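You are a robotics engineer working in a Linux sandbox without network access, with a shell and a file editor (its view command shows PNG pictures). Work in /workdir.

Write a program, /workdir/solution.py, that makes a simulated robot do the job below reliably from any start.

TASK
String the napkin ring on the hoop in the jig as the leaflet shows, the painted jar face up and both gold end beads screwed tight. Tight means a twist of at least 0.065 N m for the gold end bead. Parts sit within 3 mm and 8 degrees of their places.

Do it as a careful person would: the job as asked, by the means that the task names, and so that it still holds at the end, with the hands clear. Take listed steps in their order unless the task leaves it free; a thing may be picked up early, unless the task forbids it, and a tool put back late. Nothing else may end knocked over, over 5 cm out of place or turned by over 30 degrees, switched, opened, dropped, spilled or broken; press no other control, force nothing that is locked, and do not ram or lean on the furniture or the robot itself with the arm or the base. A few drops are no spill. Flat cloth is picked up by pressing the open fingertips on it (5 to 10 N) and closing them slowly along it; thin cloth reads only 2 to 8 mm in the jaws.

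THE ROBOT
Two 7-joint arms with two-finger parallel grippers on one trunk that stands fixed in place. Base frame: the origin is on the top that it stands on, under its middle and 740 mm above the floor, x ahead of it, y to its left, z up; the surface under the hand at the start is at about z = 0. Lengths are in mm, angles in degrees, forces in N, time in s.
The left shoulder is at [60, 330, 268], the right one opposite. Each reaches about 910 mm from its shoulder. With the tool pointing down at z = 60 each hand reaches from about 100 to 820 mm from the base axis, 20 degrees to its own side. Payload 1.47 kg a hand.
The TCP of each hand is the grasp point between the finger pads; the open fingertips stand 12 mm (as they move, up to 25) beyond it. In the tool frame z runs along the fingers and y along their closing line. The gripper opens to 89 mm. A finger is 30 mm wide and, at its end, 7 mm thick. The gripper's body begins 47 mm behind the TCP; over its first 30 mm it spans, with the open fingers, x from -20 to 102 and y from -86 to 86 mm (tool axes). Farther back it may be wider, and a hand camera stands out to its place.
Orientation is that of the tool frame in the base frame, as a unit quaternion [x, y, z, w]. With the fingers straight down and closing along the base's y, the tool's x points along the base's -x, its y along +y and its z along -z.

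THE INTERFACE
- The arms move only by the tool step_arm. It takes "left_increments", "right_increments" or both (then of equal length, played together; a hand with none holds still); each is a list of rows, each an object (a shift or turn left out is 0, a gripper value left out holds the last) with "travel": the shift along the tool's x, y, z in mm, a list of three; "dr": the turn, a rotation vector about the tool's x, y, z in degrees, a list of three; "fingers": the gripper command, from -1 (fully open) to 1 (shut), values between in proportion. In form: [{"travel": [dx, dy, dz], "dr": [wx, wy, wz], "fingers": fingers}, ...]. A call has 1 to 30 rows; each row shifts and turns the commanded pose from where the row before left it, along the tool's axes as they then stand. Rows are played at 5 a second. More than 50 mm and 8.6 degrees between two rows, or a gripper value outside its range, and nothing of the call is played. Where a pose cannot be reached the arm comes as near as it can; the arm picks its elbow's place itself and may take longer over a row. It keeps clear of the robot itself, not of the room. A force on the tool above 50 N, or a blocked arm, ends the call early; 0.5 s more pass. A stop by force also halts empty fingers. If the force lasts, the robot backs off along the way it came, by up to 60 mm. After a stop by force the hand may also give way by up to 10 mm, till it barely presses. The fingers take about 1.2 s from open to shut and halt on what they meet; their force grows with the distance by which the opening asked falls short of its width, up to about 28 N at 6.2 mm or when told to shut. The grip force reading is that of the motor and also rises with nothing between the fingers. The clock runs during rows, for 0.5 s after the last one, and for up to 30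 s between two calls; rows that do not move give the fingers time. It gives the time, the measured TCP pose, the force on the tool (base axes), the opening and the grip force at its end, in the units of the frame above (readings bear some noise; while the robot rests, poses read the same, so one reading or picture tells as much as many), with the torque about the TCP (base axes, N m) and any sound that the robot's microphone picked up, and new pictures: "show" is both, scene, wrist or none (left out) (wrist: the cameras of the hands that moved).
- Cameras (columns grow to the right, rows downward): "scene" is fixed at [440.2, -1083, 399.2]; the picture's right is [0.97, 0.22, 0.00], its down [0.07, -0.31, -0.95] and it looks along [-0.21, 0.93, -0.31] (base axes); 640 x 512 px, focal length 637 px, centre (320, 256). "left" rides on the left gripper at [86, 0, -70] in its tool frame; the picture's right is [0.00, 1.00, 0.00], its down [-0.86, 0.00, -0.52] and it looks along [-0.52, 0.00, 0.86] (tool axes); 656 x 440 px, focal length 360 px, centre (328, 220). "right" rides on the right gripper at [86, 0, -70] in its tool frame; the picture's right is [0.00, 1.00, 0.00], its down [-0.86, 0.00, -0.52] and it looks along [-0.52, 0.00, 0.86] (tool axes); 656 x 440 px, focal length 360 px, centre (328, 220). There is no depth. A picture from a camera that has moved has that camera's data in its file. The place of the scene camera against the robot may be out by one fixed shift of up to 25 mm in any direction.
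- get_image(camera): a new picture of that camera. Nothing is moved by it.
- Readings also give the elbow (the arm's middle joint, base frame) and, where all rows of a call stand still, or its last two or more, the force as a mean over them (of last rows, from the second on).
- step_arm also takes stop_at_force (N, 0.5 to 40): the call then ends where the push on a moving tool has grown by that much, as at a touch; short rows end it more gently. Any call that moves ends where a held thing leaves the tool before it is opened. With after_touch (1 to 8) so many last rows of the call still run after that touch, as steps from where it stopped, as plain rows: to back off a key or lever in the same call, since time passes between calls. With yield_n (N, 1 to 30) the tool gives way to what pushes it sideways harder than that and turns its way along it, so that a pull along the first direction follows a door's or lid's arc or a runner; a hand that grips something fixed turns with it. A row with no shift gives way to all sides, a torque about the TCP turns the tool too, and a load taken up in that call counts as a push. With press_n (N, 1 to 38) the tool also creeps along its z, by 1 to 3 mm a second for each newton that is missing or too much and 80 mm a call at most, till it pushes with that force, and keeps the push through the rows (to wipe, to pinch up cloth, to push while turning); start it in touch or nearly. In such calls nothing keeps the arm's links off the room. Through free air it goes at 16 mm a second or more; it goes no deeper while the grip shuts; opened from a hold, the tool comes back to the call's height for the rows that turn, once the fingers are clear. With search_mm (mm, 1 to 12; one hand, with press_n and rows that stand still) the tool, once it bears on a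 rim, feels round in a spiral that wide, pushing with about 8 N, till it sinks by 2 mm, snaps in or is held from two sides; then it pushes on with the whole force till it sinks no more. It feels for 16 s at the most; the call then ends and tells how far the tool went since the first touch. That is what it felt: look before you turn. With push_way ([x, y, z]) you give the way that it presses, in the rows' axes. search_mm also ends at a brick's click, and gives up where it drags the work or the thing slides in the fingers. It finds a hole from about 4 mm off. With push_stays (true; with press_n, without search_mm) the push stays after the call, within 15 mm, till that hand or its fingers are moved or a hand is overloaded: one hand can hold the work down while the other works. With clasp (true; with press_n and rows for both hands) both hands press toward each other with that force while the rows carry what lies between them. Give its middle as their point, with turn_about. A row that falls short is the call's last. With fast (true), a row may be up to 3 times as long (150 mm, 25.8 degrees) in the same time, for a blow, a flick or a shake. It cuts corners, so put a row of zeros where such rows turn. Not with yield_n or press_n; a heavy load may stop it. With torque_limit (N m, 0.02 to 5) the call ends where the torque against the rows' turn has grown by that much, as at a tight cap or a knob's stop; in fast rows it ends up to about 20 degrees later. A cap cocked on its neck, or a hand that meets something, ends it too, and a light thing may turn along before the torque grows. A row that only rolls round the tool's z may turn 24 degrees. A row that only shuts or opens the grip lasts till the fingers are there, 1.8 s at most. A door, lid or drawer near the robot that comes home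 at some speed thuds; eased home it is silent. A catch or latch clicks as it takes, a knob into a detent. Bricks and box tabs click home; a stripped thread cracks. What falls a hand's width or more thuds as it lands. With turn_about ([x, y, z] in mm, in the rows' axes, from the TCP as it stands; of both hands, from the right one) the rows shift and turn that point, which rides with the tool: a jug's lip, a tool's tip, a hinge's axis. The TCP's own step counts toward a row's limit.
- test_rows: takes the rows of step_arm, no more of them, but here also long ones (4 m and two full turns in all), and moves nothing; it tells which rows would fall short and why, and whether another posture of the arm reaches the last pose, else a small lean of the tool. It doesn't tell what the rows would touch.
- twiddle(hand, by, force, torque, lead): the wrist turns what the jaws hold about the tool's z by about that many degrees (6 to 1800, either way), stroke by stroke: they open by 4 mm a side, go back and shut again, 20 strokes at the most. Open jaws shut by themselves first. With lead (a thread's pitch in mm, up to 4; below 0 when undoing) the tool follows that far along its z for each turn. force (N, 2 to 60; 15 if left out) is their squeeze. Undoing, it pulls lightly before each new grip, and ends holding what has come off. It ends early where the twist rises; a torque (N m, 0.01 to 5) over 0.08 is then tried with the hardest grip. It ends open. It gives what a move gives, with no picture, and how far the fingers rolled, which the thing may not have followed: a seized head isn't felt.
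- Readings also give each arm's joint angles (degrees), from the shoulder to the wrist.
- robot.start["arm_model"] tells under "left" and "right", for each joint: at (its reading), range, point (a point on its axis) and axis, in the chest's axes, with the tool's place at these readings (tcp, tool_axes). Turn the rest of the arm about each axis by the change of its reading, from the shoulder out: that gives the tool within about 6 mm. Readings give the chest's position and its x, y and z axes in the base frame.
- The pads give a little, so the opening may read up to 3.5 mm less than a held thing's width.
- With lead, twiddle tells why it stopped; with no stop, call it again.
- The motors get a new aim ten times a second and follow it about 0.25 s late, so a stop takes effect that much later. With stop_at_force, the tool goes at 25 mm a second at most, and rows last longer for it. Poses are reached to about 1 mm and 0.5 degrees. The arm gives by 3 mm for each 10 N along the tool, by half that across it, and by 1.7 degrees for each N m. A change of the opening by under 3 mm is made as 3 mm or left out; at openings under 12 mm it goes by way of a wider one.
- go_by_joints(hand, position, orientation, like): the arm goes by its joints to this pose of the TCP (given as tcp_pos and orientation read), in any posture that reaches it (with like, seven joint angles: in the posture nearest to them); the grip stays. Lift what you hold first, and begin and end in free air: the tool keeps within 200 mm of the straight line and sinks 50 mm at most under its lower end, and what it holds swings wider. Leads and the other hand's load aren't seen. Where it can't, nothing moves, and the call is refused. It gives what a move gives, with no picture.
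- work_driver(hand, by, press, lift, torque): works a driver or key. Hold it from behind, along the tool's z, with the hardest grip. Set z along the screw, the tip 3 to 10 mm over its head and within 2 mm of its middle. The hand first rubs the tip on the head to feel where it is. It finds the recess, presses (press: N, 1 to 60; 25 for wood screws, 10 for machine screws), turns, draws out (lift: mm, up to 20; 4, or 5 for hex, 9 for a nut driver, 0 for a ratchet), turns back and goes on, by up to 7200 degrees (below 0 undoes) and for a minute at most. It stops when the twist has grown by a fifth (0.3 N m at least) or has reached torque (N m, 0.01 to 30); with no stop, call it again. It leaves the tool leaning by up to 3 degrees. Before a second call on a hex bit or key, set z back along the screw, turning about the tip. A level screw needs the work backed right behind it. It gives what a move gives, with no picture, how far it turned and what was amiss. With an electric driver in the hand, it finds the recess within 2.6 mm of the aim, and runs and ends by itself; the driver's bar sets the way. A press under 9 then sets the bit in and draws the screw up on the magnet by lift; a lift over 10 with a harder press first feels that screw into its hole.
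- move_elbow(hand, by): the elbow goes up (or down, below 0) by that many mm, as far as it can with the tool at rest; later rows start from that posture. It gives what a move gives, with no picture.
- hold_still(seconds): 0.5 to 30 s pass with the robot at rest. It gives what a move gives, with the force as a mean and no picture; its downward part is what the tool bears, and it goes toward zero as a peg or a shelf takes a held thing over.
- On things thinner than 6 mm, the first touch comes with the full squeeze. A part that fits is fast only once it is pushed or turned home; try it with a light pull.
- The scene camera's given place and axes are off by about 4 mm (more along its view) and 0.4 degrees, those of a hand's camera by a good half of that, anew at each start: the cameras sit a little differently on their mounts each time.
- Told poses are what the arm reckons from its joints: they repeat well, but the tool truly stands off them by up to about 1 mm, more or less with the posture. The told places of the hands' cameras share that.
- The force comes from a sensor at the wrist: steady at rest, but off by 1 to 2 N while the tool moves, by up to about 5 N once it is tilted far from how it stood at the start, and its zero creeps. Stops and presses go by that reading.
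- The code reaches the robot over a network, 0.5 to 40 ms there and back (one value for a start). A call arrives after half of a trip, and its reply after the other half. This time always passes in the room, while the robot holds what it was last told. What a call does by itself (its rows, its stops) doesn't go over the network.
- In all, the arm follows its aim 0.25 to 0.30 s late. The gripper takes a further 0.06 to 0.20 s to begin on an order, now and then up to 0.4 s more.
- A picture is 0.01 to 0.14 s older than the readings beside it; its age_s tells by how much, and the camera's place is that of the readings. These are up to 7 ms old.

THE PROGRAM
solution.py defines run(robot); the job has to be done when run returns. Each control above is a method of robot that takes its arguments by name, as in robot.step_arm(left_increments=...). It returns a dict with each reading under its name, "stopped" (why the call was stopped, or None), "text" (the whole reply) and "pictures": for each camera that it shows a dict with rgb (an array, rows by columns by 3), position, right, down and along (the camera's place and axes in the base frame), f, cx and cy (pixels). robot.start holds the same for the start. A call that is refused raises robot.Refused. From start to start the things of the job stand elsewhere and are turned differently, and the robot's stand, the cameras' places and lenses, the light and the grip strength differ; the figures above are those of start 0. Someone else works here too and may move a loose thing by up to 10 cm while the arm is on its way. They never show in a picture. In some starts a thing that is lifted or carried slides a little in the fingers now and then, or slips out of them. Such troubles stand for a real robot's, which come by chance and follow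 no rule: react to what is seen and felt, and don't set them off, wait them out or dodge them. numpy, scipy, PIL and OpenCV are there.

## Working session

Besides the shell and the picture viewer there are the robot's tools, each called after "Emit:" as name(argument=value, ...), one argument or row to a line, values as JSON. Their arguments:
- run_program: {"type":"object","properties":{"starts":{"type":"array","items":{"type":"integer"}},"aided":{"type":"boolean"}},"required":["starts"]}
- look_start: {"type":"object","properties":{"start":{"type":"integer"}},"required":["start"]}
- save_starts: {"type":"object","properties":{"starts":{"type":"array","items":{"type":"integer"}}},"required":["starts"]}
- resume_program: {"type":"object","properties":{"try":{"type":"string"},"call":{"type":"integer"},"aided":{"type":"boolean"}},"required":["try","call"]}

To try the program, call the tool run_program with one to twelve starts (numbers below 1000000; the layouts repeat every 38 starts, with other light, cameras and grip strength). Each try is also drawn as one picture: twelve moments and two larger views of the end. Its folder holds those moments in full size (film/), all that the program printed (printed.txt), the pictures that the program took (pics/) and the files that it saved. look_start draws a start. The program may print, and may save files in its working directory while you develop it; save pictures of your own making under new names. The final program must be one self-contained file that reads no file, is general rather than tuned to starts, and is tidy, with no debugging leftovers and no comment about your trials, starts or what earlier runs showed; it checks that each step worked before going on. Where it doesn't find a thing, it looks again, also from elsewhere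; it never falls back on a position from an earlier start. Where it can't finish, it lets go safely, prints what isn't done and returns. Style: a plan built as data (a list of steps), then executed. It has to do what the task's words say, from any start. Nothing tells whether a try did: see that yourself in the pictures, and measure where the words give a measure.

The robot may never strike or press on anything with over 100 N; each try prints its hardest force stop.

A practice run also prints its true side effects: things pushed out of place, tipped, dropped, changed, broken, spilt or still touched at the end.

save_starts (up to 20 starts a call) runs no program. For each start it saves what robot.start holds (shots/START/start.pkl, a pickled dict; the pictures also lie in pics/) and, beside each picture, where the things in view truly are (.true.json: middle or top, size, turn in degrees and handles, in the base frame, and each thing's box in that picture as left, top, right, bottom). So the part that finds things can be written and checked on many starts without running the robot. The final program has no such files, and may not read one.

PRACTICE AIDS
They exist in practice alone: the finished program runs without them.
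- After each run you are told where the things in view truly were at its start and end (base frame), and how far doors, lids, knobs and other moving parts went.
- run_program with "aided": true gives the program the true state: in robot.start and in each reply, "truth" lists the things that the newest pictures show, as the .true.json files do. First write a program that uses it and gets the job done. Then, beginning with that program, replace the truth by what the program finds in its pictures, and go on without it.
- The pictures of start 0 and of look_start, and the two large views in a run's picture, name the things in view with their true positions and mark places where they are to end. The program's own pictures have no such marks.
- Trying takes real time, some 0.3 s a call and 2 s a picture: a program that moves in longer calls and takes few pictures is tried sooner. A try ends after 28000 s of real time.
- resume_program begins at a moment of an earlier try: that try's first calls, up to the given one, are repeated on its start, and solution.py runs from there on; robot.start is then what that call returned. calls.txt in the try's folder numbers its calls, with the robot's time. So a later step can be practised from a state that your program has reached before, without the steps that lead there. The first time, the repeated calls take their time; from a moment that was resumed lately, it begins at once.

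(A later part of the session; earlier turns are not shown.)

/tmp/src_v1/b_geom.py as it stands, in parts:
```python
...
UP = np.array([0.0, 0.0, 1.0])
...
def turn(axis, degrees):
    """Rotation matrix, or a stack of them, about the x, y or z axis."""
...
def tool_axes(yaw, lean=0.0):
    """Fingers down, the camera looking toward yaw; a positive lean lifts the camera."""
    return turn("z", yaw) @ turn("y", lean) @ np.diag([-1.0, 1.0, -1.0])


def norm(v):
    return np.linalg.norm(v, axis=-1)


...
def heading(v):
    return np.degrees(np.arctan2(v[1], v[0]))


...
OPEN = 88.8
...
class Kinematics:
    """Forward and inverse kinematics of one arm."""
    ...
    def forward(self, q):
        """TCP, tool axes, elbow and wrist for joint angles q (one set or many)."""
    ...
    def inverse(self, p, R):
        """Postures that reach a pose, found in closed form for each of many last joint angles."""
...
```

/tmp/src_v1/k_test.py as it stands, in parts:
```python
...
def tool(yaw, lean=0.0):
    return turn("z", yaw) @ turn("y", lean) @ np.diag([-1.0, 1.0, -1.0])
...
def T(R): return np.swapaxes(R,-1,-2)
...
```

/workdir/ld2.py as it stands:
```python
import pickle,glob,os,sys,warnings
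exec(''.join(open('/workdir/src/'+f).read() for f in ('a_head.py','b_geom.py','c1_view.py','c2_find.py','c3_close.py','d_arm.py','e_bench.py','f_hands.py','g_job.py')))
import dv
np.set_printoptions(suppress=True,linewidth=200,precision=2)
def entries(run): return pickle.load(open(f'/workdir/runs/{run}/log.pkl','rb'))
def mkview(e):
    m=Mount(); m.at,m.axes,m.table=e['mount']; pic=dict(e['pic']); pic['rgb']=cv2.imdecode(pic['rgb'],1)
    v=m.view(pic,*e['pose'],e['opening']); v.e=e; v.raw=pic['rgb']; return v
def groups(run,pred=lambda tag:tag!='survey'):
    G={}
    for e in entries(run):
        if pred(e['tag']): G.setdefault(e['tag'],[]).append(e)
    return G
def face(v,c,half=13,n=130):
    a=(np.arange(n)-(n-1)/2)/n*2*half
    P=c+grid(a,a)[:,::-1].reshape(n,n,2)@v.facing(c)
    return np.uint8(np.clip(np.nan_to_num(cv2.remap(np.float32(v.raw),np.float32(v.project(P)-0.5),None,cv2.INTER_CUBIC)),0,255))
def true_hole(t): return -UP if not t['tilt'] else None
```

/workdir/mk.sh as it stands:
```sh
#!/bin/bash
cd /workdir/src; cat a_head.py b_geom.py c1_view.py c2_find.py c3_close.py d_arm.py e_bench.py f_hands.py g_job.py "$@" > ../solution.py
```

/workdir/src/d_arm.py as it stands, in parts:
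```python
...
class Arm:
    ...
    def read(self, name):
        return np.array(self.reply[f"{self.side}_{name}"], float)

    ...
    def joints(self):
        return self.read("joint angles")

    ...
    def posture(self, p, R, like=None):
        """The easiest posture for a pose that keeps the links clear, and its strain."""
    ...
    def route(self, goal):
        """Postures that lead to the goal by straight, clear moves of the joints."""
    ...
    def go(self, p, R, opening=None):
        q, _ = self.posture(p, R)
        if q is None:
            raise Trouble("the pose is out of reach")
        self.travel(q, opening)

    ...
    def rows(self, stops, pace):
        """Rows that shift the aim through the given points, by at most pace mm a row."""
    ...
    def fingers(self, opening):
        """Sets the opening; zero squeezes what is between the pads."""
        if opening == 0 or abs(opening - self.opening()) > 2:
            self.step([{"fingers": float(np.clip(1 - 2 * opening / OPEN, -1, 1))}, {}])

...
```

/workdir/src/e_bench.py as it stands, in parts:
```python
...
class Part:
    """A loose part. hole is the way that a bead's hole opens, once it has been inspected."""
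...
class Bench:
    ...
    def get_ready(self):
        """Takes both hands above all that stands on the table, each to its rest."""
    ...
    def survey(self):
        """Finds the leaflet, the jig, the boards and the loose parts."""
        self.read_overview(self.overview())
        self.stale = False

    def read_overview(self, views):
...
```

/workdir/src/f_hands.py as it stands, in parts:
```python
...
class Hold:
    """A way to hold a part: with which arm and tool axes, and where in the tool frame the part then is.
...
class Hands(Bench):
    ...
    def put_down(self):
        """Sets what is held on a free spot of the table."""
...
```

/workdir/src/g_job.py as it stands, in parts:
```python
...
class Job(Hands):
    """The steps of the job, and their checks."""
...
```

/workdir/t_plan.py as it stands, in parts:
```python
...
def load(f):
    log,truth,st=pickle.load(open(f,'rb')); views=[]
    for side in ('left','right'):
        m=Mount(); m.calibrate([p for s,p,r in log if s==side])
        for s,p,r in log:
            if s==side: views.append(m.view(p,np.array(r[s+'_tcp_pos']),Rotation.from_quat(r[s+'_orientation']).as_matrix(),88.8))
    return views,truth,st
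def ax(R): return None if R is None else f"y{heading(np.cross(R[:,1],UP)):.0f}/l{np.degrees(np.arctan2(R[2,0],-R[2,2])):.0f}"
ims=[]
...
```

```bash
cd /workdir
cat > sm.sh <<'EOF'
#!/bin/bash
# condensed log: sm.sh RUN [width] [from_t] [to_t]
grep -v "fit_ball\|> set_out\|> find_post\|> lower\|> take\|> inspect\|swing .*False\|!! thread\|!! set_out" runs/$1/dev.txt | awk -v a=${3:-0} -v b=${4:-99999} '$1>=a && $1<=b' | sed 's/: the force on the tool.*//; s/ (12 12 12)//; s/  */ /g; s/\[ /[/g; s/ \]/]/g; s/ tilt 0 az -180//g; s/stopped in row \([0-9]*\) ([a-z]* hand)/row\1/' | cut -c1-${2:-170}
EOF
./sm.sh 022_start41 200 | head -50
```

```text
 0 #0 > get_ready 
 6 #2 > survey 
 32 #27 < survey -> None medallion[396. 39. 24.] | blue[610. 154. 15.] | blue[784. -26. 7.] | blue[14. -264. 7.] | blue[568. 46. 15.] | blue[598. 102. 7.] | white[726. 196. 7.] | white[588. 2. 7.] | w
 63 #29 = spot_ball (v12) gold [398. 160. 7.] -> ([399.7 161.4 6.7] 1.67) 
 68 #32 = spot_ball (v12 v13) gold [398. 160. 7.] -> ([399.3 161.7 6.3] 1.72) 
 68 #32 = find_hole -> ([-0.72 -0.22 0.66] 0.27) tilt 131
 71 #34 = find_hole -> ([-0.58 0.59 -0.56] 0.30) tilt 56
 76 #37 = find_hole -> ([-0.58 0.59 -0.56] 0.30) tilt 56
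 83 #41 = find_hole -> ([-0.58 0.59 -0.56] 0.30) tilt 56
 87 #44 = find_hole -> ([-0.58 0.59 -0.56] 0.30) tilt 56
 92 #47 = find_hole -> ([-0.27 0.76 -0.59] 0.34) tilt 54
 96 #50 = find_hole -> ([-0.27 0.76 -0.59] 0.34) tilt 54
 96 #50 < inspect -> True gold[398.4 161.5 5.4] TRUE gold end [399, 162, 6] y0 t0
 101 #53 = spot_ball (v20) gold [328. 2. 7.] -> ([330. 4. 15.6] 1.53) 
 111 #56 = spot_ball (v20 v21) gold [328. 2. 7.] -> ([329.4 4.3 6.] 1.55) 
 111 #56 = find_hole -> ([-0.71 0.13 0.69] 0.29) tilt 134
 121 #60 = find_hole -> ([0.8 -0.5 -0.32] 0.66) tilt 71
 130 #66 = find_hole -> ([0.8 -0.5 -0.32] 0.66) tilt 71
 135 #69 = find_hole -> ([0.8 -0.5 -0.32] 0.66) tilt 71
 141 #72 = find_hole -> ([0.8 -0.5 -0.32] 0.66) tilt 71
 146 #75 = find_hole -> ([0.74 -0.5 -0.44] 0.84) tilt 64
 161 #79 = find_hole -> ([0.74 -0.5 -0.44] 0.84) tilt 64
 161 #79 < inspect -> True gold[330. 3.8 5.4] TRUE gold end [330, 4, 6] y62 t0
 170 #83 = spot_ball (v28) gold [330.03 3.8 5.4] (6 6 0) -> ([329.03 2.8 5.4] 1.42) 
 176 #85 = feel right [329.08 2.85 30.] -> True p[329. 3. 33.5] F[-0.3 0.2 0.6] Mz0.030 w24.8 row12
 178 #86 !! take the fingers touched something by the gold part
 178 #86 > survey 
 210 #113 < survey -> None medallion[396. 39. 24.] | blue[610. 154. 15.] | blue[784. -26. 7.] | blue[404. -6. 7.] | blue[772. -36. 22.] | blue[344. -2. 7.] | white[588. 2. 7.] | white[728. 196. 7.] | 
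 236 #115 = spot_ball (v41) gold [398. 162. 7.] -> ([399.3 161.4 6.9] 1.72) 
 247 #119 = spot_ball (v41 v42) gold [398. 162. 7.] -> ([398.7 161.4 6.3] 1.76) 
 247 #119 = find_hole -> ([-0.72 -0.22 0.66] 0.27) tilt 131
 253 #122 = find_hole -> ([-0.34 0.76 -0.54] 0.32) tilt 57
 257 #125 = find_hole -> ([-0.34 0.76 -0.54] 0.32) tilt 57
 261 #129 = find_hole -> ([-0.34 0.76 -0.54] 0.32) tilt 57
 265 #132 = find_hole -> ([-0.34 0.76 -0.54] 0.32) tilt 57
 270 #135 = find_hole -> ([-0.43 0.7 -0.57] 0.39) tilt 55
 274 #138 = find_hole -> ([-0.43 0.7 -0.57] 0.39) tilt 55
 274 #138 < inspect -> True gold[398.9 161.4 5.4] TRUE gold end [399, 162, 6] y0 t0
 280 #142 = spot_ball (v49) gold [328. 2. 7.] -> ([329. 4. -1.3] 1.55) 
 290 #146 = spot_ball (v49 v50) gold [328. 2. 7.] -> ([329.3 4. 6.] 1.48) 
 290 #146 = find_hole -> ([-0.71 0.13 0.69] 0.28) tilt 134
 300 #150 = find_hole -> ([0.83 0.55 0.] 0.69) tilt 90
 307 #154 = find_hole -> ([0.83 0.55 0.] 0.69) tilt 90
 313 #158 = find_hole -> ([0.78 0.62 0.05] 0.65) tilt 93
 317 #161 = find_hole -> ([0.67 0.72 -0.17] 0.66) tilt 80
 322 #164 = find_hole -> ([0.67 0.72 -0.17] 0.66) tilt 80
 333 #169 = find_hole -> ([0.67 0.72 -0.17] 0.66) tilt 80
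 333 #169 < inspect -> True gold[330. 3.8 5.4] TRUE gold end [330, 4, 6] y62 t0
 345 #171 END cpu 108 real 620 pics 57
```

```bash
cd /workdir; ./sm.sh 022_start49 150 | grep -v "find_hole\|spot_ball" | head -60; echo;  ./sm.sh 022_start68 150 | grep -v "find_hole\|spot_ball" | head -24
```

```text
 0 #0 > get_ready 
 7 #3 > survey 
 30 #28 < survey -> None medallion[405. -372. 24.] yaw 114.0 | blue[84. 2. 7.] | blue[38. -196. 22.] | blue[26. -206. 7.] | blue[100. 2. 22.] | blue[1
 105 #55 < inspect -> True gold[248.7 -446.8 5.4] TRUE gold end [249, -447, 6] y87 t0
 124 #66 < inspect -> True gold[283.5 -405.9 6.4] tilt 127 az -148 TRUE gold end [284, -406, 6] y-47 t129
 134 #71 = feel right [294.09 -399.01 27.12] -> False p[293.8 -398.8 26.8] F[0. 0.5 -0.1] Mz0.000 w24.8 
 138 #73 < take -> None p[296.6 -397. 85.] F[0.1 0.1 -0.5] Mz0.000 w12.7 at[-11.4 0. 21.47]
 138 #73 > put_down 
 147 #76 = feel right [462. -568.28 17.06] -> True p[462. -568.5 24.] F[-0.4 0.1 0.4] Mz0.030 w12.7 row13
 175 #94 < inspect -> True gold[461.9 -552. 6.4] tilt 56 az -88 yaw 90.0 TRUE gold end [462, -551, 7] y-14 t57
 189 #100 = feel right [461.44 -538.68 27.12] -> False p[461.7 -538.6 26.8] F[0.1 0.5 -0.3] Mz0.000 w24.8 
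 192 #102 < take -> None p[461.3 -535.3 85.1] F[0.4 0.4 -0.7] Mz-0.010 w12.7 at[-11.6 -0. 21.5]
 192 #102 > put_down 
 206 #107 = feel right [469.81 -547.49 21.7] -> True p[469.7 -547.2 28.3] F[-0.9 0. -0.2] Mz0.040 w12.7 row15
 247 #133 < inspect -> True gold[462. -551.9 5.4] yaw -150.0 TRUE gold end [462, -552, 6] y97 t0
 247 #133 < set_out -> (Hold(gold[248.7 -446.8 5.4] right y-135/l0 at[0. 0. 21.7] then 0.0 direct) Hold(gold[462. -551.9 5.4] yaw -150.0 right y-180/l
 247 #133 > thread blue 0
 281 #142 < inspect -> True blue[86.9 3.3 8.] TRUE blue bead [87, 4, 8] y-74 t0
 284 #143 !! take there is no clear way for the arm
 284 #143 > threaded blue 0
 299 #152 < threaded -> False TRUE brass hoo [237, -279, 46] y-45 t0 TRUE brass hoo [237, -279, 46] y-45 t0
 299 #152 > thread blue 0
 308 #155 !! take there is no clear way for the arm
 308 #155 > threaded blue 0
 326 #162 < threaded -> False TRUE brass hoo [237, -279, 46] y-45 t0 TRUE brass hoo [237, -279, 46] y-45 t0
 326 #162 > thread blue 0
 330 #163 !! take there is no clear way for the arm
 330 #163 > threaded blue 0
 337 #168 < threaded -> False TRUE brass hoo [237, -279, 46] y-45 t0 TRUE brass hoo [237, -279, 46] y-45 t0
 337 #168 > thread blue 0
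 346 #171 !! take there is no clear way for the arm
 346 #171 > threaded blue 0
 373 #178 < threaded -> False TRUE brass hoo [237, -279, 46] y-45 t0 TRUE brass hoo [237, -279, 46] y-45 t0
 373 #178 > thread blue 0
 386 #184 = feel right [95.92 -5.79 27.51] -> False p[96.1 -5.3 26.9] F[-0.4 -0.3 -0.8] Mz-0.050 w30.0 
 390 #186 < take -> None p[121. -30.1 65.5] F[-0.4 -0.3 -1.1] Mz-0.060 w16.8 at[-10.04 -0. 20.41]
 390 #186 > put_down 
 393 #192 !! put_down the arm can't go there (it found no way there; nothing moved)
 393 #192 > put_down 
 393 #193 !! put_down the arm can't go there (it found no way there; nothing moved)
 393 #193 > thread blue 0
 398 #194 ## step_arm None ['heard: thud']
 407 #199 < inspect -> True blue[31.3 -203.6 8.] TRUE blue bead [32, -203, 8] y-57 t0
 424 #206 = feel left [34.39 -209.13 30.57] -> False p[34.6 -209.5 30.4] F[-0.5 -0.3 0.3] Mz0.030 w30.4 
 428 #208 < take -> None p[30.4 -202.2 87.4] F[-0.2 -0.6 -0.1] Mz0.020 w17.2 at[10.88 0. 20.59]
 428 #208 > put_down 
 436 #211 = feel left [156. 138.36 23.4] -> True p[156. 137.8 30.1] F[-0.4 -0.5 0.2] Mz0.000 w17.2 row13
 454 #221 < inspect -> True blue[156.2 130.5 8.] yaw -90.0 TRUE blue bead [156, 131, 8] y93 t0
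 454 #221 < set_out -> (Hold(blue[156.2 130.5 8.] yaw -90.0 right y-180/l0 at[0. 0. 19.1] then 0.0 direct)) 
 474 #229 = feel right [155.85 131.84 27.14] -> False p[155.7 132.4 27.1] F[0.2 0.3 -0.4] Mz-0.010 w30.0 
 478 #231 < take -> None p[155.9 132.2 85.6] F[0.3 0.3 -0.8] Mz-0.010 w17.2 at[0.15 0. 19.]
 480 #233 !! find_post the arm can't go there (it found no way there; nothing moved)
 480 #233 > put_down 
 489 #237 = feel right [588.13 -443.93 20.] -> True p[587.9 -443.9 27.1] F[0.1 0.4 0.] Mz0.010 w17.2 row15
 493 #239 > threaded blue 0
 503 #245 < threaded -> False TRUE brass hoo [237, -279, 46] y-45 t0 TRUE brass hoo [237, -279, 46] y-45 t0
 503 #245 > thread blue 0
 511 #251 < inspect -> True blue[586.9 -443.9 8.] yaw -150.0 TRUE blue bead [588, -444, 8] y-56 t0
 511 #251 < set_out -> (Hold(blue[586.9 -443.9 8.] yaw -150.0 right y-180/l0 at[0. 0. 19.1] then 0.0 direct)) 
 522 #257 = feel right [587.6 -443.89 27.14] -> False p[587.7 -443.9 26.6] F[0.3 0.2 -0.4] Mz0.000 w30.0 

 0 #0 > get_ready 
 9 #4 > survey 
 32 #29 < survey -> None medallion[399. -342. 24.] yaw 112.0 | blue[166. -294. 22.] | blue[158. -308. 7.] | blue[96. -20. 22.] | blue[300. -304. 7.] |
 95 #51 < inspect -> True gold[486.6 -408. 5.4] TRUE gold end [486, -407, 6] y23 t0
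 146 #76 < inspect -> True gold[481.3 -294.7 5.4] TRUE gold end [481, -294, 6] y-133 t0
 146 #76 < set_out -> (Hold(gold[486.6 -408. 5.4] right y-180/l0 at[0. 0. 21.7] then 0.0 direct) Hold(gold[481.3 -294.7 5.4] right y-180/l0 at[0. 0. 2
 146 #76 > thread blue 0
 164 #87 < inspect -> True blue[165.1 -305.7 11.5] TRUE blue bead [162, -308, 8] y3 t0
 171 #89 !! take there is no clear way for the arm
 171 #89 > threaded blue 0
 190 #96 < threaded -> False TRUE brass hoo [272, -244, 46] y-45 t0 TRUE brass hoo [272, -244, 46] y-45 t0
 190 #96 > thread blue 0
 202 #102 ## step_arm None ["left hand out of reach, approached as far as the arm can: row 3 (row 3: the arm would meet the robot's body; short by 6.0
 202 #103 ## step_arm None ["left hand out of reach, approached as far as the arm can: row 1 (row 1: the arm would meet the robot's body; short by 7.0
 202 #103 !! take the hand was held up (None)
 202 #103 > threaded blue 0
 202 #104 > thread blue 0
 202 #104 > survey 
 202 #104 Traceback (most recent call last):
 202 #104 END cpu 118 real 473 pics 33
```

```bash
cd /workdir; cat > src/x4.py <<'EOF'

import time
np.set_printoptions(suppress=True,linewidth=220,precision=1)
def rows_to(pose,poses):
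    p,R=pose; rows=[]
    for q,S in poses:
        rows.append({'travel':((q-p)@R).tolist(),'dr':Rotation.from_matrix(R.T@S).as_rotvec(degrees=True).tolist()}); p,R=q,S
    return rows
def run(robot):
    j=Job(robot); j.get_ready(); arm=j.arms[0]
    arm.go(np.array([300,-100,330.]),tool_axes(-90)); arm.fingers(30)
    for poses in ([((260,-330,100),-90),((60,-330,100),-90)],[((260,-330,100),-90),((200,-330,100),-90)],[((260,-330,100),-90),((160,-330,100),-90)],[((200,0,100),-90),((0,0,100),-90)],[((200,0,100),-90),((1100,0,100),-90)]):
        t=time.time(); r=robot.test_rows(left_increments=rows_to(arm.aim,[(np.array(p,float),tool_axes(y)) for p,y in poses]))
        print(time.time()-t,{k:v for k,v in r.items()})
EOF
./mk.sh x4.py; grep "##" runs/022_start68/dev.txt | cut -c1-700; grep -h "##" runs/022_start*/dev.txt | cut -c1-200 | grep -v "out of reach"
```

```text
  202 #102        ## step_arm None ["left hand out of reach, approached as far as the arm can: row 3 (row 3: the arm would meet the robot's body; short by 6.0 mm and 0.0 degrees)"]
  202 #103        ## step_arm None ["left hand out of reach, approached as far as the arm can: row 1 (row 1: the arm would meet the robot's body; short by 7.0 mm and 0.0 degrees)"]
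  502 #259        ## step_arm None ['heard: thud, thud, thud']
 1401 #652     ## step_arm stopped in row 1 (right hand): the held thing left the tool; the commanded pose is now the measured one ['stopped in row 1 (right hand): the held thing left the tool; the co
  398 #194        ## step_arm None ['heard: thud']
  772 #390        ## step_arm None ['heard: thud']
  405 #204        ## step_arm None ['heard: thud']
 1185 #612        ## go_by_joints stopped (right hand): the force on the tool passed its limit at 63 N (the readings are from after the stop); the commanded pose is now the measured one []
  265 #142        ## step_arm None ['heard: thud']
  401 #210        ## step_arm None ['heard: thud']
```

Emit:
run_program(
  starts=[14],
)

```text
start 14: the program ran to its end; ended at 15 s after 11 calls; force stops 0; side effects: none; picture: runs/023_start14/film.png
truly, at the start (base frame, mm): white bead middle [292.0, -181.0, 22.0], turned -24.0 degrees; blue bead middle [329.0, -215.0, 16.0], turned 68.0 degrees; blue bead middle [196.0, 14.0, 8.0], turned 165.0 degrees; white bead middle [375.0, -27.0, 8.0], turned 38.0 degrees; jar medallion middle [595.0, -59.0, 22.0], turned 7.0 degrees; gold end bead middle [491.0, -22.0, 6.0], turned 66.0 degrees; gold end bead middle [655.0, -175.0, 7.0], turned 129.0 degrees; pink bead middle [384.0, -222.0, 22.0], turned -24.0 degrees; pink bead middle [359.0, -154.0, 22.0], turned -24.0 degrees; bead board middle [349.0, -178.0, 12.0], turned -24.0 degrees; napkin ring leaflet middle [582.0, 162.0, 133.0], turned -7.0 degrees; brass hoop middle [465.0, -80.0, 46.0], turned 0.0 degrees; medallion board middle [599.0, -85.0, 10.0], turned 7.0 degrees
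truly, at the end (base frame, mm): white bead middle [292.0, -181.0, 22.0], turned -24.0 degrees; blue bead middle [329.0, -215.0, 16.0], turned 68.0 degrees; blue bead middle [196.0, 14.0, 8.0], turned 165.0 degrees; white bead middle [375.0, -27.0, 8.0], turned 38.0 degrees; jar medallion middle [595.0, -59.0, 22.0], turned 7.0 degrees; gold end bead middle [491.0, -22.0, 6.0], turned 66.0 degrees; gold end bead middle [655.0, -175.0, 7.0], turned 129.0 degrees; pink bead middle [359.0, -154.0, 22.0], turned -24.0 degrees; bead board middle [349.0, -178.0, 12.0], turned -24.0 degrees; pink bead middle [384.0, -222.0, 22.0], turned -24.0 degrees; brass hoop middle [465.0, -80.0, 46.0], turned 0.0 degrees; medallion board middle [599.0, -85.0, 10.0], turned 7.0 degrees
0.4762444496154785 {'stopped': None, 'text': 'left hand would fall short: row 2 (row 2: the arm would meet the other arm; short by 170.0 mm and 0.0 degrees; no clear posture reaches the last pose from here)', 'left hand would fall short': 'row 2 (row 2: the arm would meet the other arm; short by 170.0 mm and 0.0 degrees; no clear posture reaches the last pose from here)', 'pictures': {}}
0.4136476516723633 {'stopped': None, 'text': 'left hand would fall short: row 2 (row 2: the arm would meet the other arm; short by 30.0 mm and 0.0 degrees; no clear posture reaches the last pose from here; it does with the tool turned by [-11.0, 11.0, 0.0] degrees about the base axes)', 'left hand would fall short': 'row 2 (row 2: the arm would meet the other arm; short by 30.0 mm and 0.0 degrees; no clear posture reaches the last pose from here; it does with the tool turned by [-11.0, 11.0, 0.0] degrees about the base axes)', 'pictures': {}}
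0.46173644065856934 {'stopped': None, 'text': 'left hand would fall short: row 2 (row 2: the arm would meet the other arm; short by 70.0 mm and 0.0 degrees; no clear posture reaches the last pose from here)', 'left hand would fall short': 'row 2 (row 2: the arm would meet the other arm; short by 70.0 mm and 0.0 degrees; no clear posture reaches the last pose from here)', 'pictures': {}}
0.5691184997558594 {'stopped': None, 'text': "left hand would fall short: row 2 (row 2: the arm would meet the robot's body; short by 74.0 mm and 0.0 degrees; no clear posture reaches the last pose from here)", 'left hand would fall short': "row 2 (row 2: the arm would meet the robot's body; short by 74.0 mm and 0.0 degrees; no clear posture reaches the last pose from here)", 'pictures': {}}
0.8546514511108398 {'stopped': None, 'text': 'left hand would fall short: row 2 (row 2: the arm is stretched; short by 400.0 mm and 0.0 degrees; no clear posture reaches the last pose from here)', 'left hand would fall short': 'row 2 (row 2: the arm is stretched; short by 400.0 mm and 0.0 degrees; no clear posture reaches the last pose from here)', 'pictures': {}}
```

```bash
cd /workdir; cat > src/x4.py <<'EOF'

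import time,pickle,re
def rows_to(pose,poses):
    p,R=pose; rows=[]
    for q,S in poses:
        rows.append({'travel':((q-p)@R).tolist(),'dr':Rotation.from_matrix(R.T@S).as_rotvec(degrees=True).tolist()}); p,R=q,S
    return rows
def run(robot):
    j=Job(robot); j.get_ready(); j.survey(); L,Rt=j.arms; out=[]
    mode=int(j.jig.at[0]>400)
    jobs=[(L,(60,-330),range(0,121,30)),(Rt,(60,-330),range(-30,121,30)),(L,(0,0),range(-90,91,30))] if mode else [(Rt,(60,330),range(-120,1,30)),(L,(60,330),range(-120,31,30)),(Rt,(0,0),range(-90,91,30))]
    for arm,c,azs in jobs:
        for az in azs:
            u=turn('z',az)[:,0]; c3=np.r_[c,0.]
            for yaw in range(0,360,45):
                R=tool_axes(az+yaw); p=c3+u*(260 if c[0] else 190)+140*UP
                try: arm.go(p,R,30)
                except Trouble as e: continue
                for w,z in ((30,27),(30,85),(30,140),(OPEN,85)):
                    if w>50 and yaw%90: continue
                    arm.fingers(w); a=p*[1,1,0]+z*UP
                    r=robot.test_rows(**{arm.side+'_increments':rows_to(arm.aim,[(a,R),(c3+z*UP,R)])})
                    out.append(dict(side=arm.side,c=c3+z*UP,az=az,yaw=yaw,u=u,R=R,w=w,q=arm.joints(),oq=arm.other.joints(),text=r['text']))
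    pickle.dump((out,robot.start),open('b.pkl','wb')); print(len(out))
EOF
./mk.sh x4.py
```

```text
(no output)
```

Emit:
run_program(
  starts=[3,4],
  aided=true,
)

```text
start 3: the program ran to its end; ended at 478 s after 536 calls; force stops 0; side effects: none; picture: runs/024_start3/film.png
truly, at the start (base frame, mm): white bead middle [727.0, 196.0, 8.0], turned 91.0 degrees; blue bead middle [611.0, 155.0, 16.0], turned -79.0 degrees; blue bead middle [786.0, -25.0, 8.0], turned -137.0 degrees; white bead middle [588.0, 3.0, 8.0], turned 148.0 degrees; jar medallion middle [398.0, 38.0, 22.0], turned -180.0 degrees; gold end bead middle [399.0, 162.0, 6.0], turned 0.0 degrees; gold end bead middle [330.0, 4.0, 6.0], turned 62.0 degrees; napkin ring leaflet middle [518.0, -188.0, 133.0], turned 162.0 degrees; medallion board middle [398.0, 65.0, 10.0], turned -180.0 degrees; pink bead middle [578.0, 188.0, 22.0], turned -154.0 degrees; brass hoop middle [535.0, 80.0, 46.0], turned 180.0 degrees; pink bead middle [645.0, 164.0, 22.0], turned -154.0 degrees; bead board middle [634.0, 187.0, 12.0], turned -154.0 degrees
truly, at the end (base frame, mm): white bead middle [727.0, 196.0, 8.0], turned 91.0 degrees; blue bead middle [611.0, 155.0, 16.0], turned -79.0 degrees; blue bead middle [786.0, -25.0, 8.0], turned -137.0 degrees; white bead middle [588.0, 3.0, 8.0], turned 148.0 degrees; jar medallion middle [398.0, 38.0, 22.0], turned -180.0 degrees; gold end bead middle [399.0, 162.0, 6.0], turned 0.0 degrees; gold end bead middle [330.0, 4.0, 6.0], turned 62.0 degrees
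300

start 4: the program ran to its end; ended at 534 s after 618 calls; force stops 0; side effects: none; picture: runs/024_start4/film.png
truly, at the start (base frame, mm): white bead middle [244.0, 303.0, 22.0], turned -76.0 degrees; blue bead middle [256.0, 255.0, 22.0], turned -76.0 degrees; blue bead middle [294.0, 316.0, 22.0], turned -76.0 degrees; white bead middle [345.0, 208.0, 16.0], turned 66.0 degrees; jar medallion middle [135.0, -141.0, 22.0], turned -53.0 degrees; gold end bead middle [188.0, 34.0, 6.0], turned -131.0 degrees; gold end bead middle [321.0, -61.0, 6.0], turned -154.0 degrees; napkin ring leaflet middle [512.0, 69.0, 133.0], turned -88.0 degrees; pink bead middle [307.0, 268.0, 22.0], turned -76.0 degrees; pink bead middle [269.0, 207.0, 22.0], turned -76.0 degrees; bead board middle [281.0, 261.0, 12.0], turned -76.0 degrees; brass hoop middle [220.0, 35.0, 46.0], turned -90.0 degrees
truly, at the end (base frame, mm): white bead middle [244.0, 303.0, 22.0], turned -76.0 degrees; blue bead middle [256.0, 255.0, 22.0], turned -76.0 degrees; blue bead middle [294.0, 316.0, 22.0], turned -76.0 degrees; white bead middle [345.0, 208.0, 16.0], turned 66.0 degrees; jar medallion middle [135.0, -141.0, 22.0], turned -53.0 degrees; gold end bead middle [188.0, 34.0, 6.0], turned -131.0 degrees; gold end bead middle [321.0, -61.0, 6.0], turned -154.0 degrees; brass hoop middle [220.0, 35.0, 46.0], turned -90.0 degrees; pink bead middle [269.0, 207.0, 22.0], turned -76.0 degrees; medallion board middle [113.0, -157.0, 10.0], turned -53.0 degrees; bead board middle [281.0, 261.0, 12.0], turned -76.0 degrees; pink bead middle [307.0, 268.0, 22.0], turned -76.0 degrees; napkin ring leaflet middle [512.0, 69.0, 133.0], turned -88.0 degrees
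352
```

```bash
cd /workdir; cat > t_c.py <<'EOF'
exec(open("ld2.py").read())
import re,collections
D=[]
for run in ('024_start3','024_start4'):
    out,st=pickle.load(open(f'runs/{run}/b.pkl','rb'))
    for d in out:
        m=re.search(r'row (\d) \(row \d: (.*?); short by ([\d.]+) mm',d['text'])
        d['row'],d['why'],d['r']=(int(m[1]),m[2],float(m[3])) if m else (0,'',0); d['st']=st; D.append(d)
if __name__=='__main__':
  print(collections.Counter((d['row'],d['why']) for d in D))
  for key in sorted({(d['side'],d['c'][1]) for d in D}):
    print(key,' cells: z27/z85/z140(/open)  columns: yaw rel 0(camera inward?)..315')
    for az in sorted({d['az'] for d in D if (d['side'],d['c'][1])==key}):
        s=''
        for yaw in range(0,360,45):
            s+='/'.join(('%.0f'%d['r']+{'m':'','y':'b'}.get(d['why'][-1:],'?') if d['row']==2 else '-') for d in D if (d['side'],d['c'][1],d['az'],d['yaw'])==key+(az,yaw)).ljust(19 if yaw%90==0 else 15)
        print('%4d '%az,s)
EOF
python3 t_c.py
```

```text
Counter({(2, "the arm would meet the robot's body"): 413, (2, 'the arm would meet the other arm'): 125, (2, 'joint 2, 4 at its end (1 is at the shoulder)'): 78, (0, ''): 24, (2, 'joint 4, 7 at its end (1 is at the shoulder)'): 11, (2, 'joint 1, 5 at its end (1 is at the shoulder)'): 1})
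('left', np.float64(-330.0))  cells: z27/z85/z140(/open)  columns: yaw rel 0(camera inward?)..315
  60  179/181/227/181    179/181/190    179/186/198/186    179/181/183    179/181/191/181    180/183/185    180/183/184/183    179/183/184    
  90  175b/188/190/188   160/188/190    160/188/190/188    -/188/190      -/187/188/187                     160/188/190/188    -/188/190      
('left', np.float64(0.0))  cells: z27/z85/z140(/open)  columns: yaw rel 0(camera inward?)..315
 -30  132b/113b/99b/113b 85b/61b/42b    99b/79b/65b/95b    85b/61b/43b    73b/59b/48b/59b    85b/61b/42b    99b/79b/65b/95b    85b/61b/49b    
   0  129b/110b/95b/110b 85b/59b/43b    99b/77b/64b/94b    85b/61b/42b    73b/58b/43b/58b    85b/61b/42b    99b/77b/64b/92b    85b/61b/43b    
  30  132b/113b/99b/113b 85b/61b/49b    99b/79b/65b/95b    85b/61b/42b    73b/59b/47b/59b    85b/61b/43b    101b/79b/67b/95b   85b/61b/42b    
  60  -/118b/104b/118b   -/65b/58b      -/82b/70b/99b      -/61b/55b      -/67b/55b/67b                     -/82b/70b/99b      -/61b/58b      
  90  164?/128b/111b/128b                                                                                                                     
('left', np.float64(330.0))  cells: z27/z85/z140(/open)  columns: yaw rel 0(camera inward?)..315
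-120  206b/195b/168b/195b200b/151?/125b 206b/151?/136b/158b206b/151?/123b 206b/151?/129b/151?               206b/151?/136b/158b206b/163?/125b 
 -90  206b/206b/168b/206b-/151?/125b    183b/151?/136b/154b               185b/151?/129b/151?-/151?/129b    185b/151?/136b/154b206b/163?/125b 
 -60  206b/206b/168b/206b183b/151?/125b 183b/151?/136b/151?183b/151?/123b 183b/151?/129b/151?185b/151?/129b 185b/151?/136b/151?206b/163?/125b 
 -30  206b/204b/168b/204b183b/151?/125b 181b/151?/136b/157b183b/151?/123b 183b/151?/129b/151?183b/151?/120b 183b/151?/136b/157b206b/163?/125b 
   0  206b/203b/168b/203b181b/150?/125b 185b/150?/136b/160b181b/150?/123b 185b/150?/130b/150?183b/150?/129b 183b/150?/136b/160b206b/163?/125b 
  30  206b/206b/168b/206b183b/150?/125b 185b/150?/136b/160b183b/150?/125b 183b/150?/130b/150?183b/150?/120b 183b/150?/136b/160b206b/163?/125b 
('right', np.float64(-330.0))  cells: z27/z85/z140(/open)  columns: yaw rel 0(camera inward?)..315
 -30  185b/179b/169b/179b206b/163?/125b 183b/151?/136b/160b183b/151?/120b 183b/151?/129b/151?183b/151?/125b 185b/151?/136b/160b183b/151?/125b 
   0  181b/179b/169b/179b206b/163?/125b 183b/151?/136b/160b183b/151?/129b 183b/151?/130b/151?185b/151?/123b 185b/151?/136b/160b183b/151?/125b 
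  60  206b/206b/168b/206b206b/163?/125b 183b/151?/136b/151?185b/151?/129b 183b/151?/129b/151?183b/151?/123b 183b/151?/136b/151?183b/151?/125b 
  90  206b/206b/168b/206b206b/163?/125b 185b/151?/136b/154b-/151?/129b    185b/151?/129b/151?               183b/151?/136b/152?-/151?/125b    
 120  206b/194b/168b/194b206b/163?/125b 206b/151?/136b/157b               206b/151?/129b/151?206b/151?/123b 206b/151?/136b/157b200b/151?/125b 
('right', np.float64(0.0))  cells: z27/z85/z140(/open)  columns: yaw rel 0(camera inward?)..315
 -60  -/118b/104b/118b   -/61b/56b      -/82b/70b/99b                     -/67b/56b/67b      -/61b/55b      -/82b/70b/99b      -/65b/58b      
 -30  132b/113b/99b/113b 85b/61b/42b    101b/79b/67b/95b   85b/61b/43b    73b/61b/47b/61b    86b/61b/42b    101b/79b/67b/95b   85b/61b/49b    
   0  129b/110b/97b/110b 85b/61b/45b    101b/79b/64b/94b   85b/61b/42b    73b/58b/43b/58b    85b/61b/42b    99b/79b/64b/94b    85b/61b/45b    
  30  132b/113b/100b/113b85b/61b/49b    101b/79b/67b/95b   85b/61b/42b    73b/61b/48b/61b    85b/61b/43b    99b/79b/65b/95b    85b/61b/42b    
('right', np.float64(330.0))  cells: z27/z85/z140(/open)  columns: yaw rel 0(camera inward?)..315
 -90  175b/188/190/188   -/188/190      158/188/190/188                   -/187/188/187      -/188/190      160/188/190/188    158/188/190    
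 -60  179/183/227/183    179/183/185    180/183/184/183    180/183/187    179/183/191/183    179/183/184    179/186/199/186    179/183/190    
 -30  179b/176/229/176   172/172/188    171/172/183/172    175/173/181    173/173/191/173    173/173/187    173/186/181/186    172/177/184    
```

```bash
cd /workdir; cat > t_d.py <<'EOF'
__name__='x'; exec(open("t_c.py").read())
def chain(K,q):
    p,R,el,wr=K.forward(q); qq=np.asarray(q)*K.signs
    fl=p-170*R[:,2]; w7=p-246.7*R[:,2]
    return {'col':(K.shoulder*[1,1,0],K.shoulder),'up':(K.shoulder,el),'fore':(el,wr),'w':(wr,w7),'fl':(w7,fl),'hand':(fl,p)}
def sd(a,b):
    A=np.linspace(*a,30); B=np.linspace(*b,30); return norm(A[:,None]-B).min()
for d in D:
    if d['row']==2 and d['w']==30 and d['yaw'] in(0,135) and (d['why'].endswith('other arm') and d['side']=='right' or d['side']=='right' and d['c'][1]==-330 and d['az']==0 or d['side']=='right' and d['c'][1]==330):
        K=Kinematics(d['st'],d['side']); O=Kinematics(d['st'],'left' if d['side']=='right' else 'right')
        p=d['c']+d['u']*d['r']; Q=K.inverse(p,d['R']); q=Q[np.argmin(norm(Q-d['q']))]
        A=chain(K,q); B=chain(O,d['oq']) if d['c'][1]>0 else {k:v for k,v in A.items() if k in('col','up')}
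        ds=sorted((round(sd(A[a],B[b])),a,b) for a in A for b in B if d['c'][1]>0 or a not in('col','up') and (a,b)!=('fore','up'))
        print(d['az'],d['yaw'],d['c'][1:],d['r'],d['why'][-5:],ds[:4],np.round(q))
EOF
python3 t_d.py | cut -c1-200
```

```text
0 0 [-330.   27.] 181.0  body [(174, 'fl', 'up'), (174, 'w', 'up'), (178, 'fore', 'col'), (181, 'fl', 'col')] [  81.   37. -100.  166. -117.  -41.  -78.]
0 0 [-330.   85.] 179.0  body [(133, 'fore', 'col'), (157, 'w', 'col'), (157, 'w', 'up'), (179, 'fl', 'col')] [  54. -105.  -69.  176.  -70.  107. -129.]
0 0 [-330.  140.] 169.0  body [(132, 'fore', 'col'), (156, 'w', 'col'), (156, 'w', 'up'), (169, 'hand', 'col')] [  22.  -74.  -25.  177.  -24.   77. -159.]
0 135 [-330.   27.] 183.0  body [(173, 'fl', 'up'), (173, 'w', 'up'), (174, 'fore', 'col'), (183, 'fl', 'col')] [101. -46. -81. 167. 110. -49. -51.]
0 135 [-330.   85.] 151.0 lder) [(150, 'fl', 'up'), (151, 'fl', 'col'), (151, 'hand', 'col'), (152, 'hand', 'up')] [ 84. -49. -57. 168. 130. -56. -63.]
0 135 [-330.  140.] 129.0  body [(129, 'hand', 'col'), (129, 'hand', 'up'), (131, 'fore', 'col'), (136, 'fl', 'col')] [ -53. -112.   42.  177.   43.  114.   -6.]
-90 0 [330.  27.] 175.0  body [(170, 'fl', 'up'), (170, 'w', 'up'), (175, 'fl', 'col'), (175, 'hand', 'col')] [ 90.  22.  -0. 125.   0.  33.   0.]
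-90 0 [330.  85.] 188.0 r arm [(171, 'fl', 'up'), (171, 'w', 'up'), (186, 'hand', 'up'), (188, 'fl', 'col')] [ 90.  13.  -0. 127.   0.  40.   0.]
-90 0 [330. 140.] 190.0 r arm [(164, 'fl', 'up'), (164, 'w', 'up'), (177, 'hand', 'up'), (190, 'hand', 'col')] [ 90.   6.  -0. 125.   0.  49.   0.]
-60 0 [330.  27.] 179.0 r arm [(178, 'fl', 'up'), (178, 'w', 'up'), (179, 'fl', 'col'), (179, 'hand', 'col')] [ 84.  26.  -4. 119.   3.  35. -42.]
-60 0 [330.  85.] 183.0 r arm [(179, 'fl', 'up'), (179, 'w', 'up'), (183, 'fl', 'col'), (183, 'hand', 'col')] [ 84.  19.  -5. 118.   2.  43. -42.]
-60 0 [330. 140.] 227.0 r arm [(221, 'fl', 'up'), (221, 'w', 'up'), (224, 'hand', 'up'), (227, 'hand', 'col')] [ 86.   8. -10. 123.   2.  49. -45.]
-60 135 [330.  27.] 180.0 r arm [(179, 'fl', 'up'), (179, 'w', 'up'), (180, 'fl', 'col'), (180, 'hand', 'col')] [131.  42. -55. 116.  48.  48. 153.]
-60 135 [330.  85.] 183.0 r arm [(179, 'fl', 'up'), (179, 'w', 'up'), (183, 'fl', 'col'), (183, 'hand', 'col')] [137.  37. -64. 116.  42.  54. 156.]
-60 135 [330. 140.] 187.0 r arm [(182, 'fl', 'up'), (182, 'w', 'up'), (184, 'hand', 'up'), (187, 'hand', 'col')] [140.  29. -67. 115.  32.  58. 162.]
-30 0 [330.  27.] 179.0  body [(179, 'fl', 'col'), (179, 'fl', 'up'), (179, 'hand', 'col'), (179, 'w', 'col')] [ 74.  38.   0.  98.  -0.  44. -75.]
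-30 0 [330.  85.] 176.0 r arm [(176, 'fl', 'col'), (176, 'fl', 'up'), (176, 'hand', 'col'), (176, 'hand', 'up')] [ 75.  32.  -0.  97.   0.  51. -75.]
-30 0 [330. 140.] 229.0 r arm [(229, 'hand', 'col'), (229, 'hand', 'up'), (232, 'fl', 'up'), (233, 'fl', 'col')] [ 65.  26.   6.  97.  -3.  57. -78.]
-30 135 [330.  27.] 175.0 r arm [(175, 'fl', 'col'), (175, 'fl', 'up'), (175, 'hand', 'col'), (175, 'w', 'col')] [ 80.  38.  -6.  98.   5.  44. 147.]
-30 135 [330.  85.] 173.0 r arm [(173, 'fl', 'col'), (173, 'fl', 'up'), (173, 'hand', 'col'), (173, 'hand', 'up')] [ 82.  33.  -8.  96.   5.  51. 147.]
-30 135 [330. 140.] 181.0 r arm [(181, 'hand', 'col'), (181, 'hand', 'up'), (184, 'fl', 'up'), (186, 'fl', 'col')] [ 81.  28.  -7.  94.   4.  58. 147.]
```

```bash
cd /workdir
./sm.sh 022_start58 150 | grep -v "find_hole\|spot_ball" | sed -n '/thread blue 1/,/thread white 0/p' | cut -c1-160 | head -44;  ./sm.sh 022_start65 150 | grep -B4 -A4 "can't go"| grep -v "find_hole\|spot_ball"
```

```text
 230 #121 > thread blue 1
 241 #127 < inspect -> True blue[811.3 134.5 8.4] tilt 88 az -109 TRUE blue bead [811, 134, 8] y-19 t90
 255 #133 = feel left [813.42 134.8 31.58] -> False p[813.7 135.1 32.] F[0. 0.3 -0.5] Mz-0.030 w30.1 
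 259 #135 < take -> None p[801.4 129. 87.5] F[0.1 0. -0.6] Mz-0.020 w17.1 at[-10.97 0. 21.02]
 259 #135 > put_down 
 262 #140 !! put_down the arm can't go there (it found no way there; nothing moved)
 262 #140 > put_down 
 262 #141 !! put_down the arm can't go there (it found no way there; nothing moved)
 262 #141 > thread blue 1
 265 #142 ## step_arm None ['heard: thud']
 277 #150 < inspect -> False blue[796. 140. 22.] TRUE white bea [743, 199, 22] y-159 t0
 291 #157 < inspect -> False blue[16. -264. 7.] TRUE gold end [259, 154, 6] y89 t0
 310 #162 < inspect -> False blue[2. 272. 7.] TRUE gold end [259, 154, 6] y89 t0
 310 #162 > put_down 
 321 #166 = feel left [243.99 -12. 18.5] -> True p[244. -12. 23.5] F[0. -0.5 0.8] Mz-0.100 w88.7 row17
 321 #166 !! put_down the blue part has slipped in the fingers
 321 #166 > thread blue 1
 321 #166 > survey 
 350 #191 < survey -> None medallion[369. 135. 24.] yaw 2.0 | blue[680. 144. 22.] | blue[-50. -334. 22.] | blue[568. 46. 7.] | blue[496. 46. 15.] | wh
 373 #197 < inspect -> True blue[680.9 145.9 16.4] tilt 87 az -99 TRUE blue bead [681, 146, 16] y-8 t90
 393 #204 = feel left [672.52 148.81 37.84] -> False p[673.8 148.2 38.3] F[0.1 0.2 0.2] Mz-0.040 w30.1 
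 397 #206 < take -> None p[645.3 161.1 81.6] F[0.3 0.6 -0.2] Mz-0.090 w17.7 at[-11.69 -0. 19.99]
 397 #206 > put_down 
 398 #208 !! put_down the arm can't go there (it found no way there; nothing moved)
 398 #208 > put_down 
 398 #209 !! put_down the arm can't go there (it found no way there; nothing moved)
 398 #209 > thread blue 1
 401 #210 ## step_arm None ['heard: thud']
 433 #216 < inspect -> False blue[-50. -334. 22.] TRUE gold end [259, 154, 6] y89 t0
 462 #230 < inspect -> False blue[568. 46. 7.] TRUE white bea [548, -11, 8] y-130 t0
 478 #240 < inspect -> False blue[496. 46. 15.] TRUE blue bead [501, 80, 46] y28 t0
 478 #240 > put_down 
 489 #244 = feel left [534. 280.62 19.9] -> False p[534.5 280.1 19.5] F[0. -0.2 -0.1] Mz0.000 w88.7 
 489 #244 !! put_down the blue part has slipped in the fingers
 489 #244 > thread blue 1
 489 #244 > survey 
 516 #269 < survey -> None medallion[369. 135. 24.] yaw 2.0 | blue[604. 174. 7.] | blue[496. 46. 7.] | blue[568. 44. 15.] | blue[474. 56. 7.] | white[
 536 #274 < inspect -> True blue[602.9 177.4 8.4] tilt 89 az 74 TRUE blue bead [603, 178, 8] y-15 t90
 554 #281 = feel left [592.44 171.92 28.25] -> False p[592.8 172.2 28.5] F[0.1 0.1 -0.2] Mz-0.010 w30.4 
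 558 #283 < take -> None p[589.4 170. 86.1] F[0. 0. -0.5] Mz-0.010 w17.1 at[-10.04 -0. 20.96]
 558 #283 > put_down 
 568 #287 = feel left [578.13 308.08 17.61] -> True p[577.9 308. 26.1] F[0. -0.3 0.3] Mz-0.040 w17.1 row12
 583 #296 < inspect -> True blue[566.5 293.3 8.4] tilt 37 az -64 yaw -120.0 TRUE blue bead [566, 293, 9] y-91 t140
 595 #302 = feel left [571.46 281.88 28.25] -> False p[571.1 282.1 27.9] F[0.1 -0.3 -0.3] Mz-0.010 w30.4 
 158 #88 < inspect -> True gold[184.6 -336.7 13.4] TRUE gold end [185, -337, 14] y88 t0
 182 #95 !! take the arm can't go there (it found no way there; nothing moved)
 191 #99 = feel left [176.54 -334.9 37.11] -> False p[176.5 -335.3 36.7] F[0. -0.4 0.6] Mz0.000 w24.7 
 195 #101 < take -> None p[185. -337.2 93.9] F[0. -0.1 -0.1] Mz0.010 w13.3 at[11.33 -0. 21.32]
 195 #101 > put_down 
```

```bash
cd /workdir; sed -n 133,141p runs/022_start58/calls.txt; grep "> take" runs/022_start58/dev.txt | sed -n 3,5p | cut -c1-200; grep "> take" runs/022_start49/dev.txt | sed -n 7p | cut -c1-200; cat >> ld2.py <<'EOF'
class Fake:
    def __init__(s,st): s.start=st
def offline(run,first=0):
    E=entries(run); j=Job(Fake(pickle.load(open('/workdir/shots/0/start.pkl','rb'))))
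    for arm in j.arms:
        arm.rest_posture=arm.posture(arm.kinematics.shoulder*[1,1,0]+[220,arm.sign*250,350],tool_axes(-arm.sign*150))[0]; arm.parked=True; arm.reply=dict(arm.reply); put(arm,arm.rest_posture)
    n=first
    while n<len(E) and E[n]['tag'].startswith('survey'): n+=1
    j.read_overview([mkview(e) for e in E[first:n]]); j.stale=False
    return j,E
def put(arm,q,w=88.8):
    p,R,_,_=arm.kinematics.forward(q); arm.aim=(p,R)
    arm.reply.update({f'{arm.side}_joint angles':q,f'{arm.side}_gripper_width':w,f'{arm.side}_tcp_pos':p,f'{arm.side}_orientation':Rotation.from_matrix(R).as_quat()})
def ax(R): return None if R is None else f"y{heading(np.cross(R[:,1],UP)):.0f}/l{np.degrees(np.arctan2(R[2,0],-R[2,2])):.0f}"
EOF
cat > t_a.py <<'EOF'
exec(open("ld2.py").read())
j,E=offline('022_start58'); arm=j.arms[0]
import re
L=[l for l in open('runs/022_start58/dev.txt') if '> take' in l][2:4]
for l,p in zip(L,([801.4,129,87.5],[645.3,161.1,81.6])):
    m=re.search(r'y(-?\d+)/l(-?\d+) at.* then (\S+)',l); R=tool_axes(float(m[1]),float(m[2])); q=arm.posture(np.array(p),R)[0]; put(arm,q,17)
    j.hold=Hold(Part('blue',np.zeros(3)),arm,R,np.array([-11,0,21.]),float(m[3]),False)
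    def go(p,R,o=None):
        g=arm.posture(p,R)[0]; path=[q]+arm.route(g)
        for a,b in zip(path,path[1:]):
            P=arm.kinematics.forward(np.linspace(a,b,20))[0]; print(a,'->',b,P[-1],'zmin',P[:,2].min(),ax(R))
        raise Trouble
    arm.go=go
    with suppress(Trouble): j.put_down()
EOF
python3 t_a.py
```

```text
133 265.0 s step_arm
134 266.7 s go_by_joints
135 266.7 s get_image
136 268.2 s go_by_joints
137 270.1 s go_by_joints
138 270.2 s get_image
139 275.6 s go_by_joints
140 277.4 s go_by_joints
141 277.4 s get_image
  373 #197    > take  Hold(blue[680.9 145.9  16.4] tilt 87 az -99 left y156/l50 at[-10.5   0.   20.8] then -5.0 RESTAGE)
  536 #274    > take  Hold(blue[602.9 177.4   8.4] tilt 89 az 74 left y29/l-5 at[-10.5   0.   20.8] then 70.0 RESTAGE)
  583 #296    > take  Hold(blue[566.5 293.3   8.4] tilt 37 az -64 yaw -120.0 left y116/l-5 at[-10.5   0.   20.8] then 35.0 RESTAGE)
  373 #178    > take  Hold(blue[86.9  3.3  8. ] tilt 0 az -180 right y-45/l60 at[-10.5   0.   20.8] then 60.0 RESTAGE)
[  0.43  52.49  15.23  90.68 -15.54 -10.6   -3.  ] -> [  -0.74    8.87    7.06  133.08   -7.18   34.28 -138.  ] [519.91 285.86  86.81] zmin 84.91774761780144 y30/l-5
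[  19.66   33.59   -2.99   96.31   -2.69   46.71 -132.  ] -> [  16.22   24.16    1.53   82.24   -4.52   70.22 -132.  ] [645.3 161.1 250. ] zmin 81.60000000000016 y60/l70
[  16.22   24.16    1.53   82.24   -4.52   70.22 -132.  ] -> [ -24.94   64.9     7.9    62.58   34.76  109.65 -144.  ] [560.78 340.38  58.2 ] zmin 58.19984757151056 y60/l70
```

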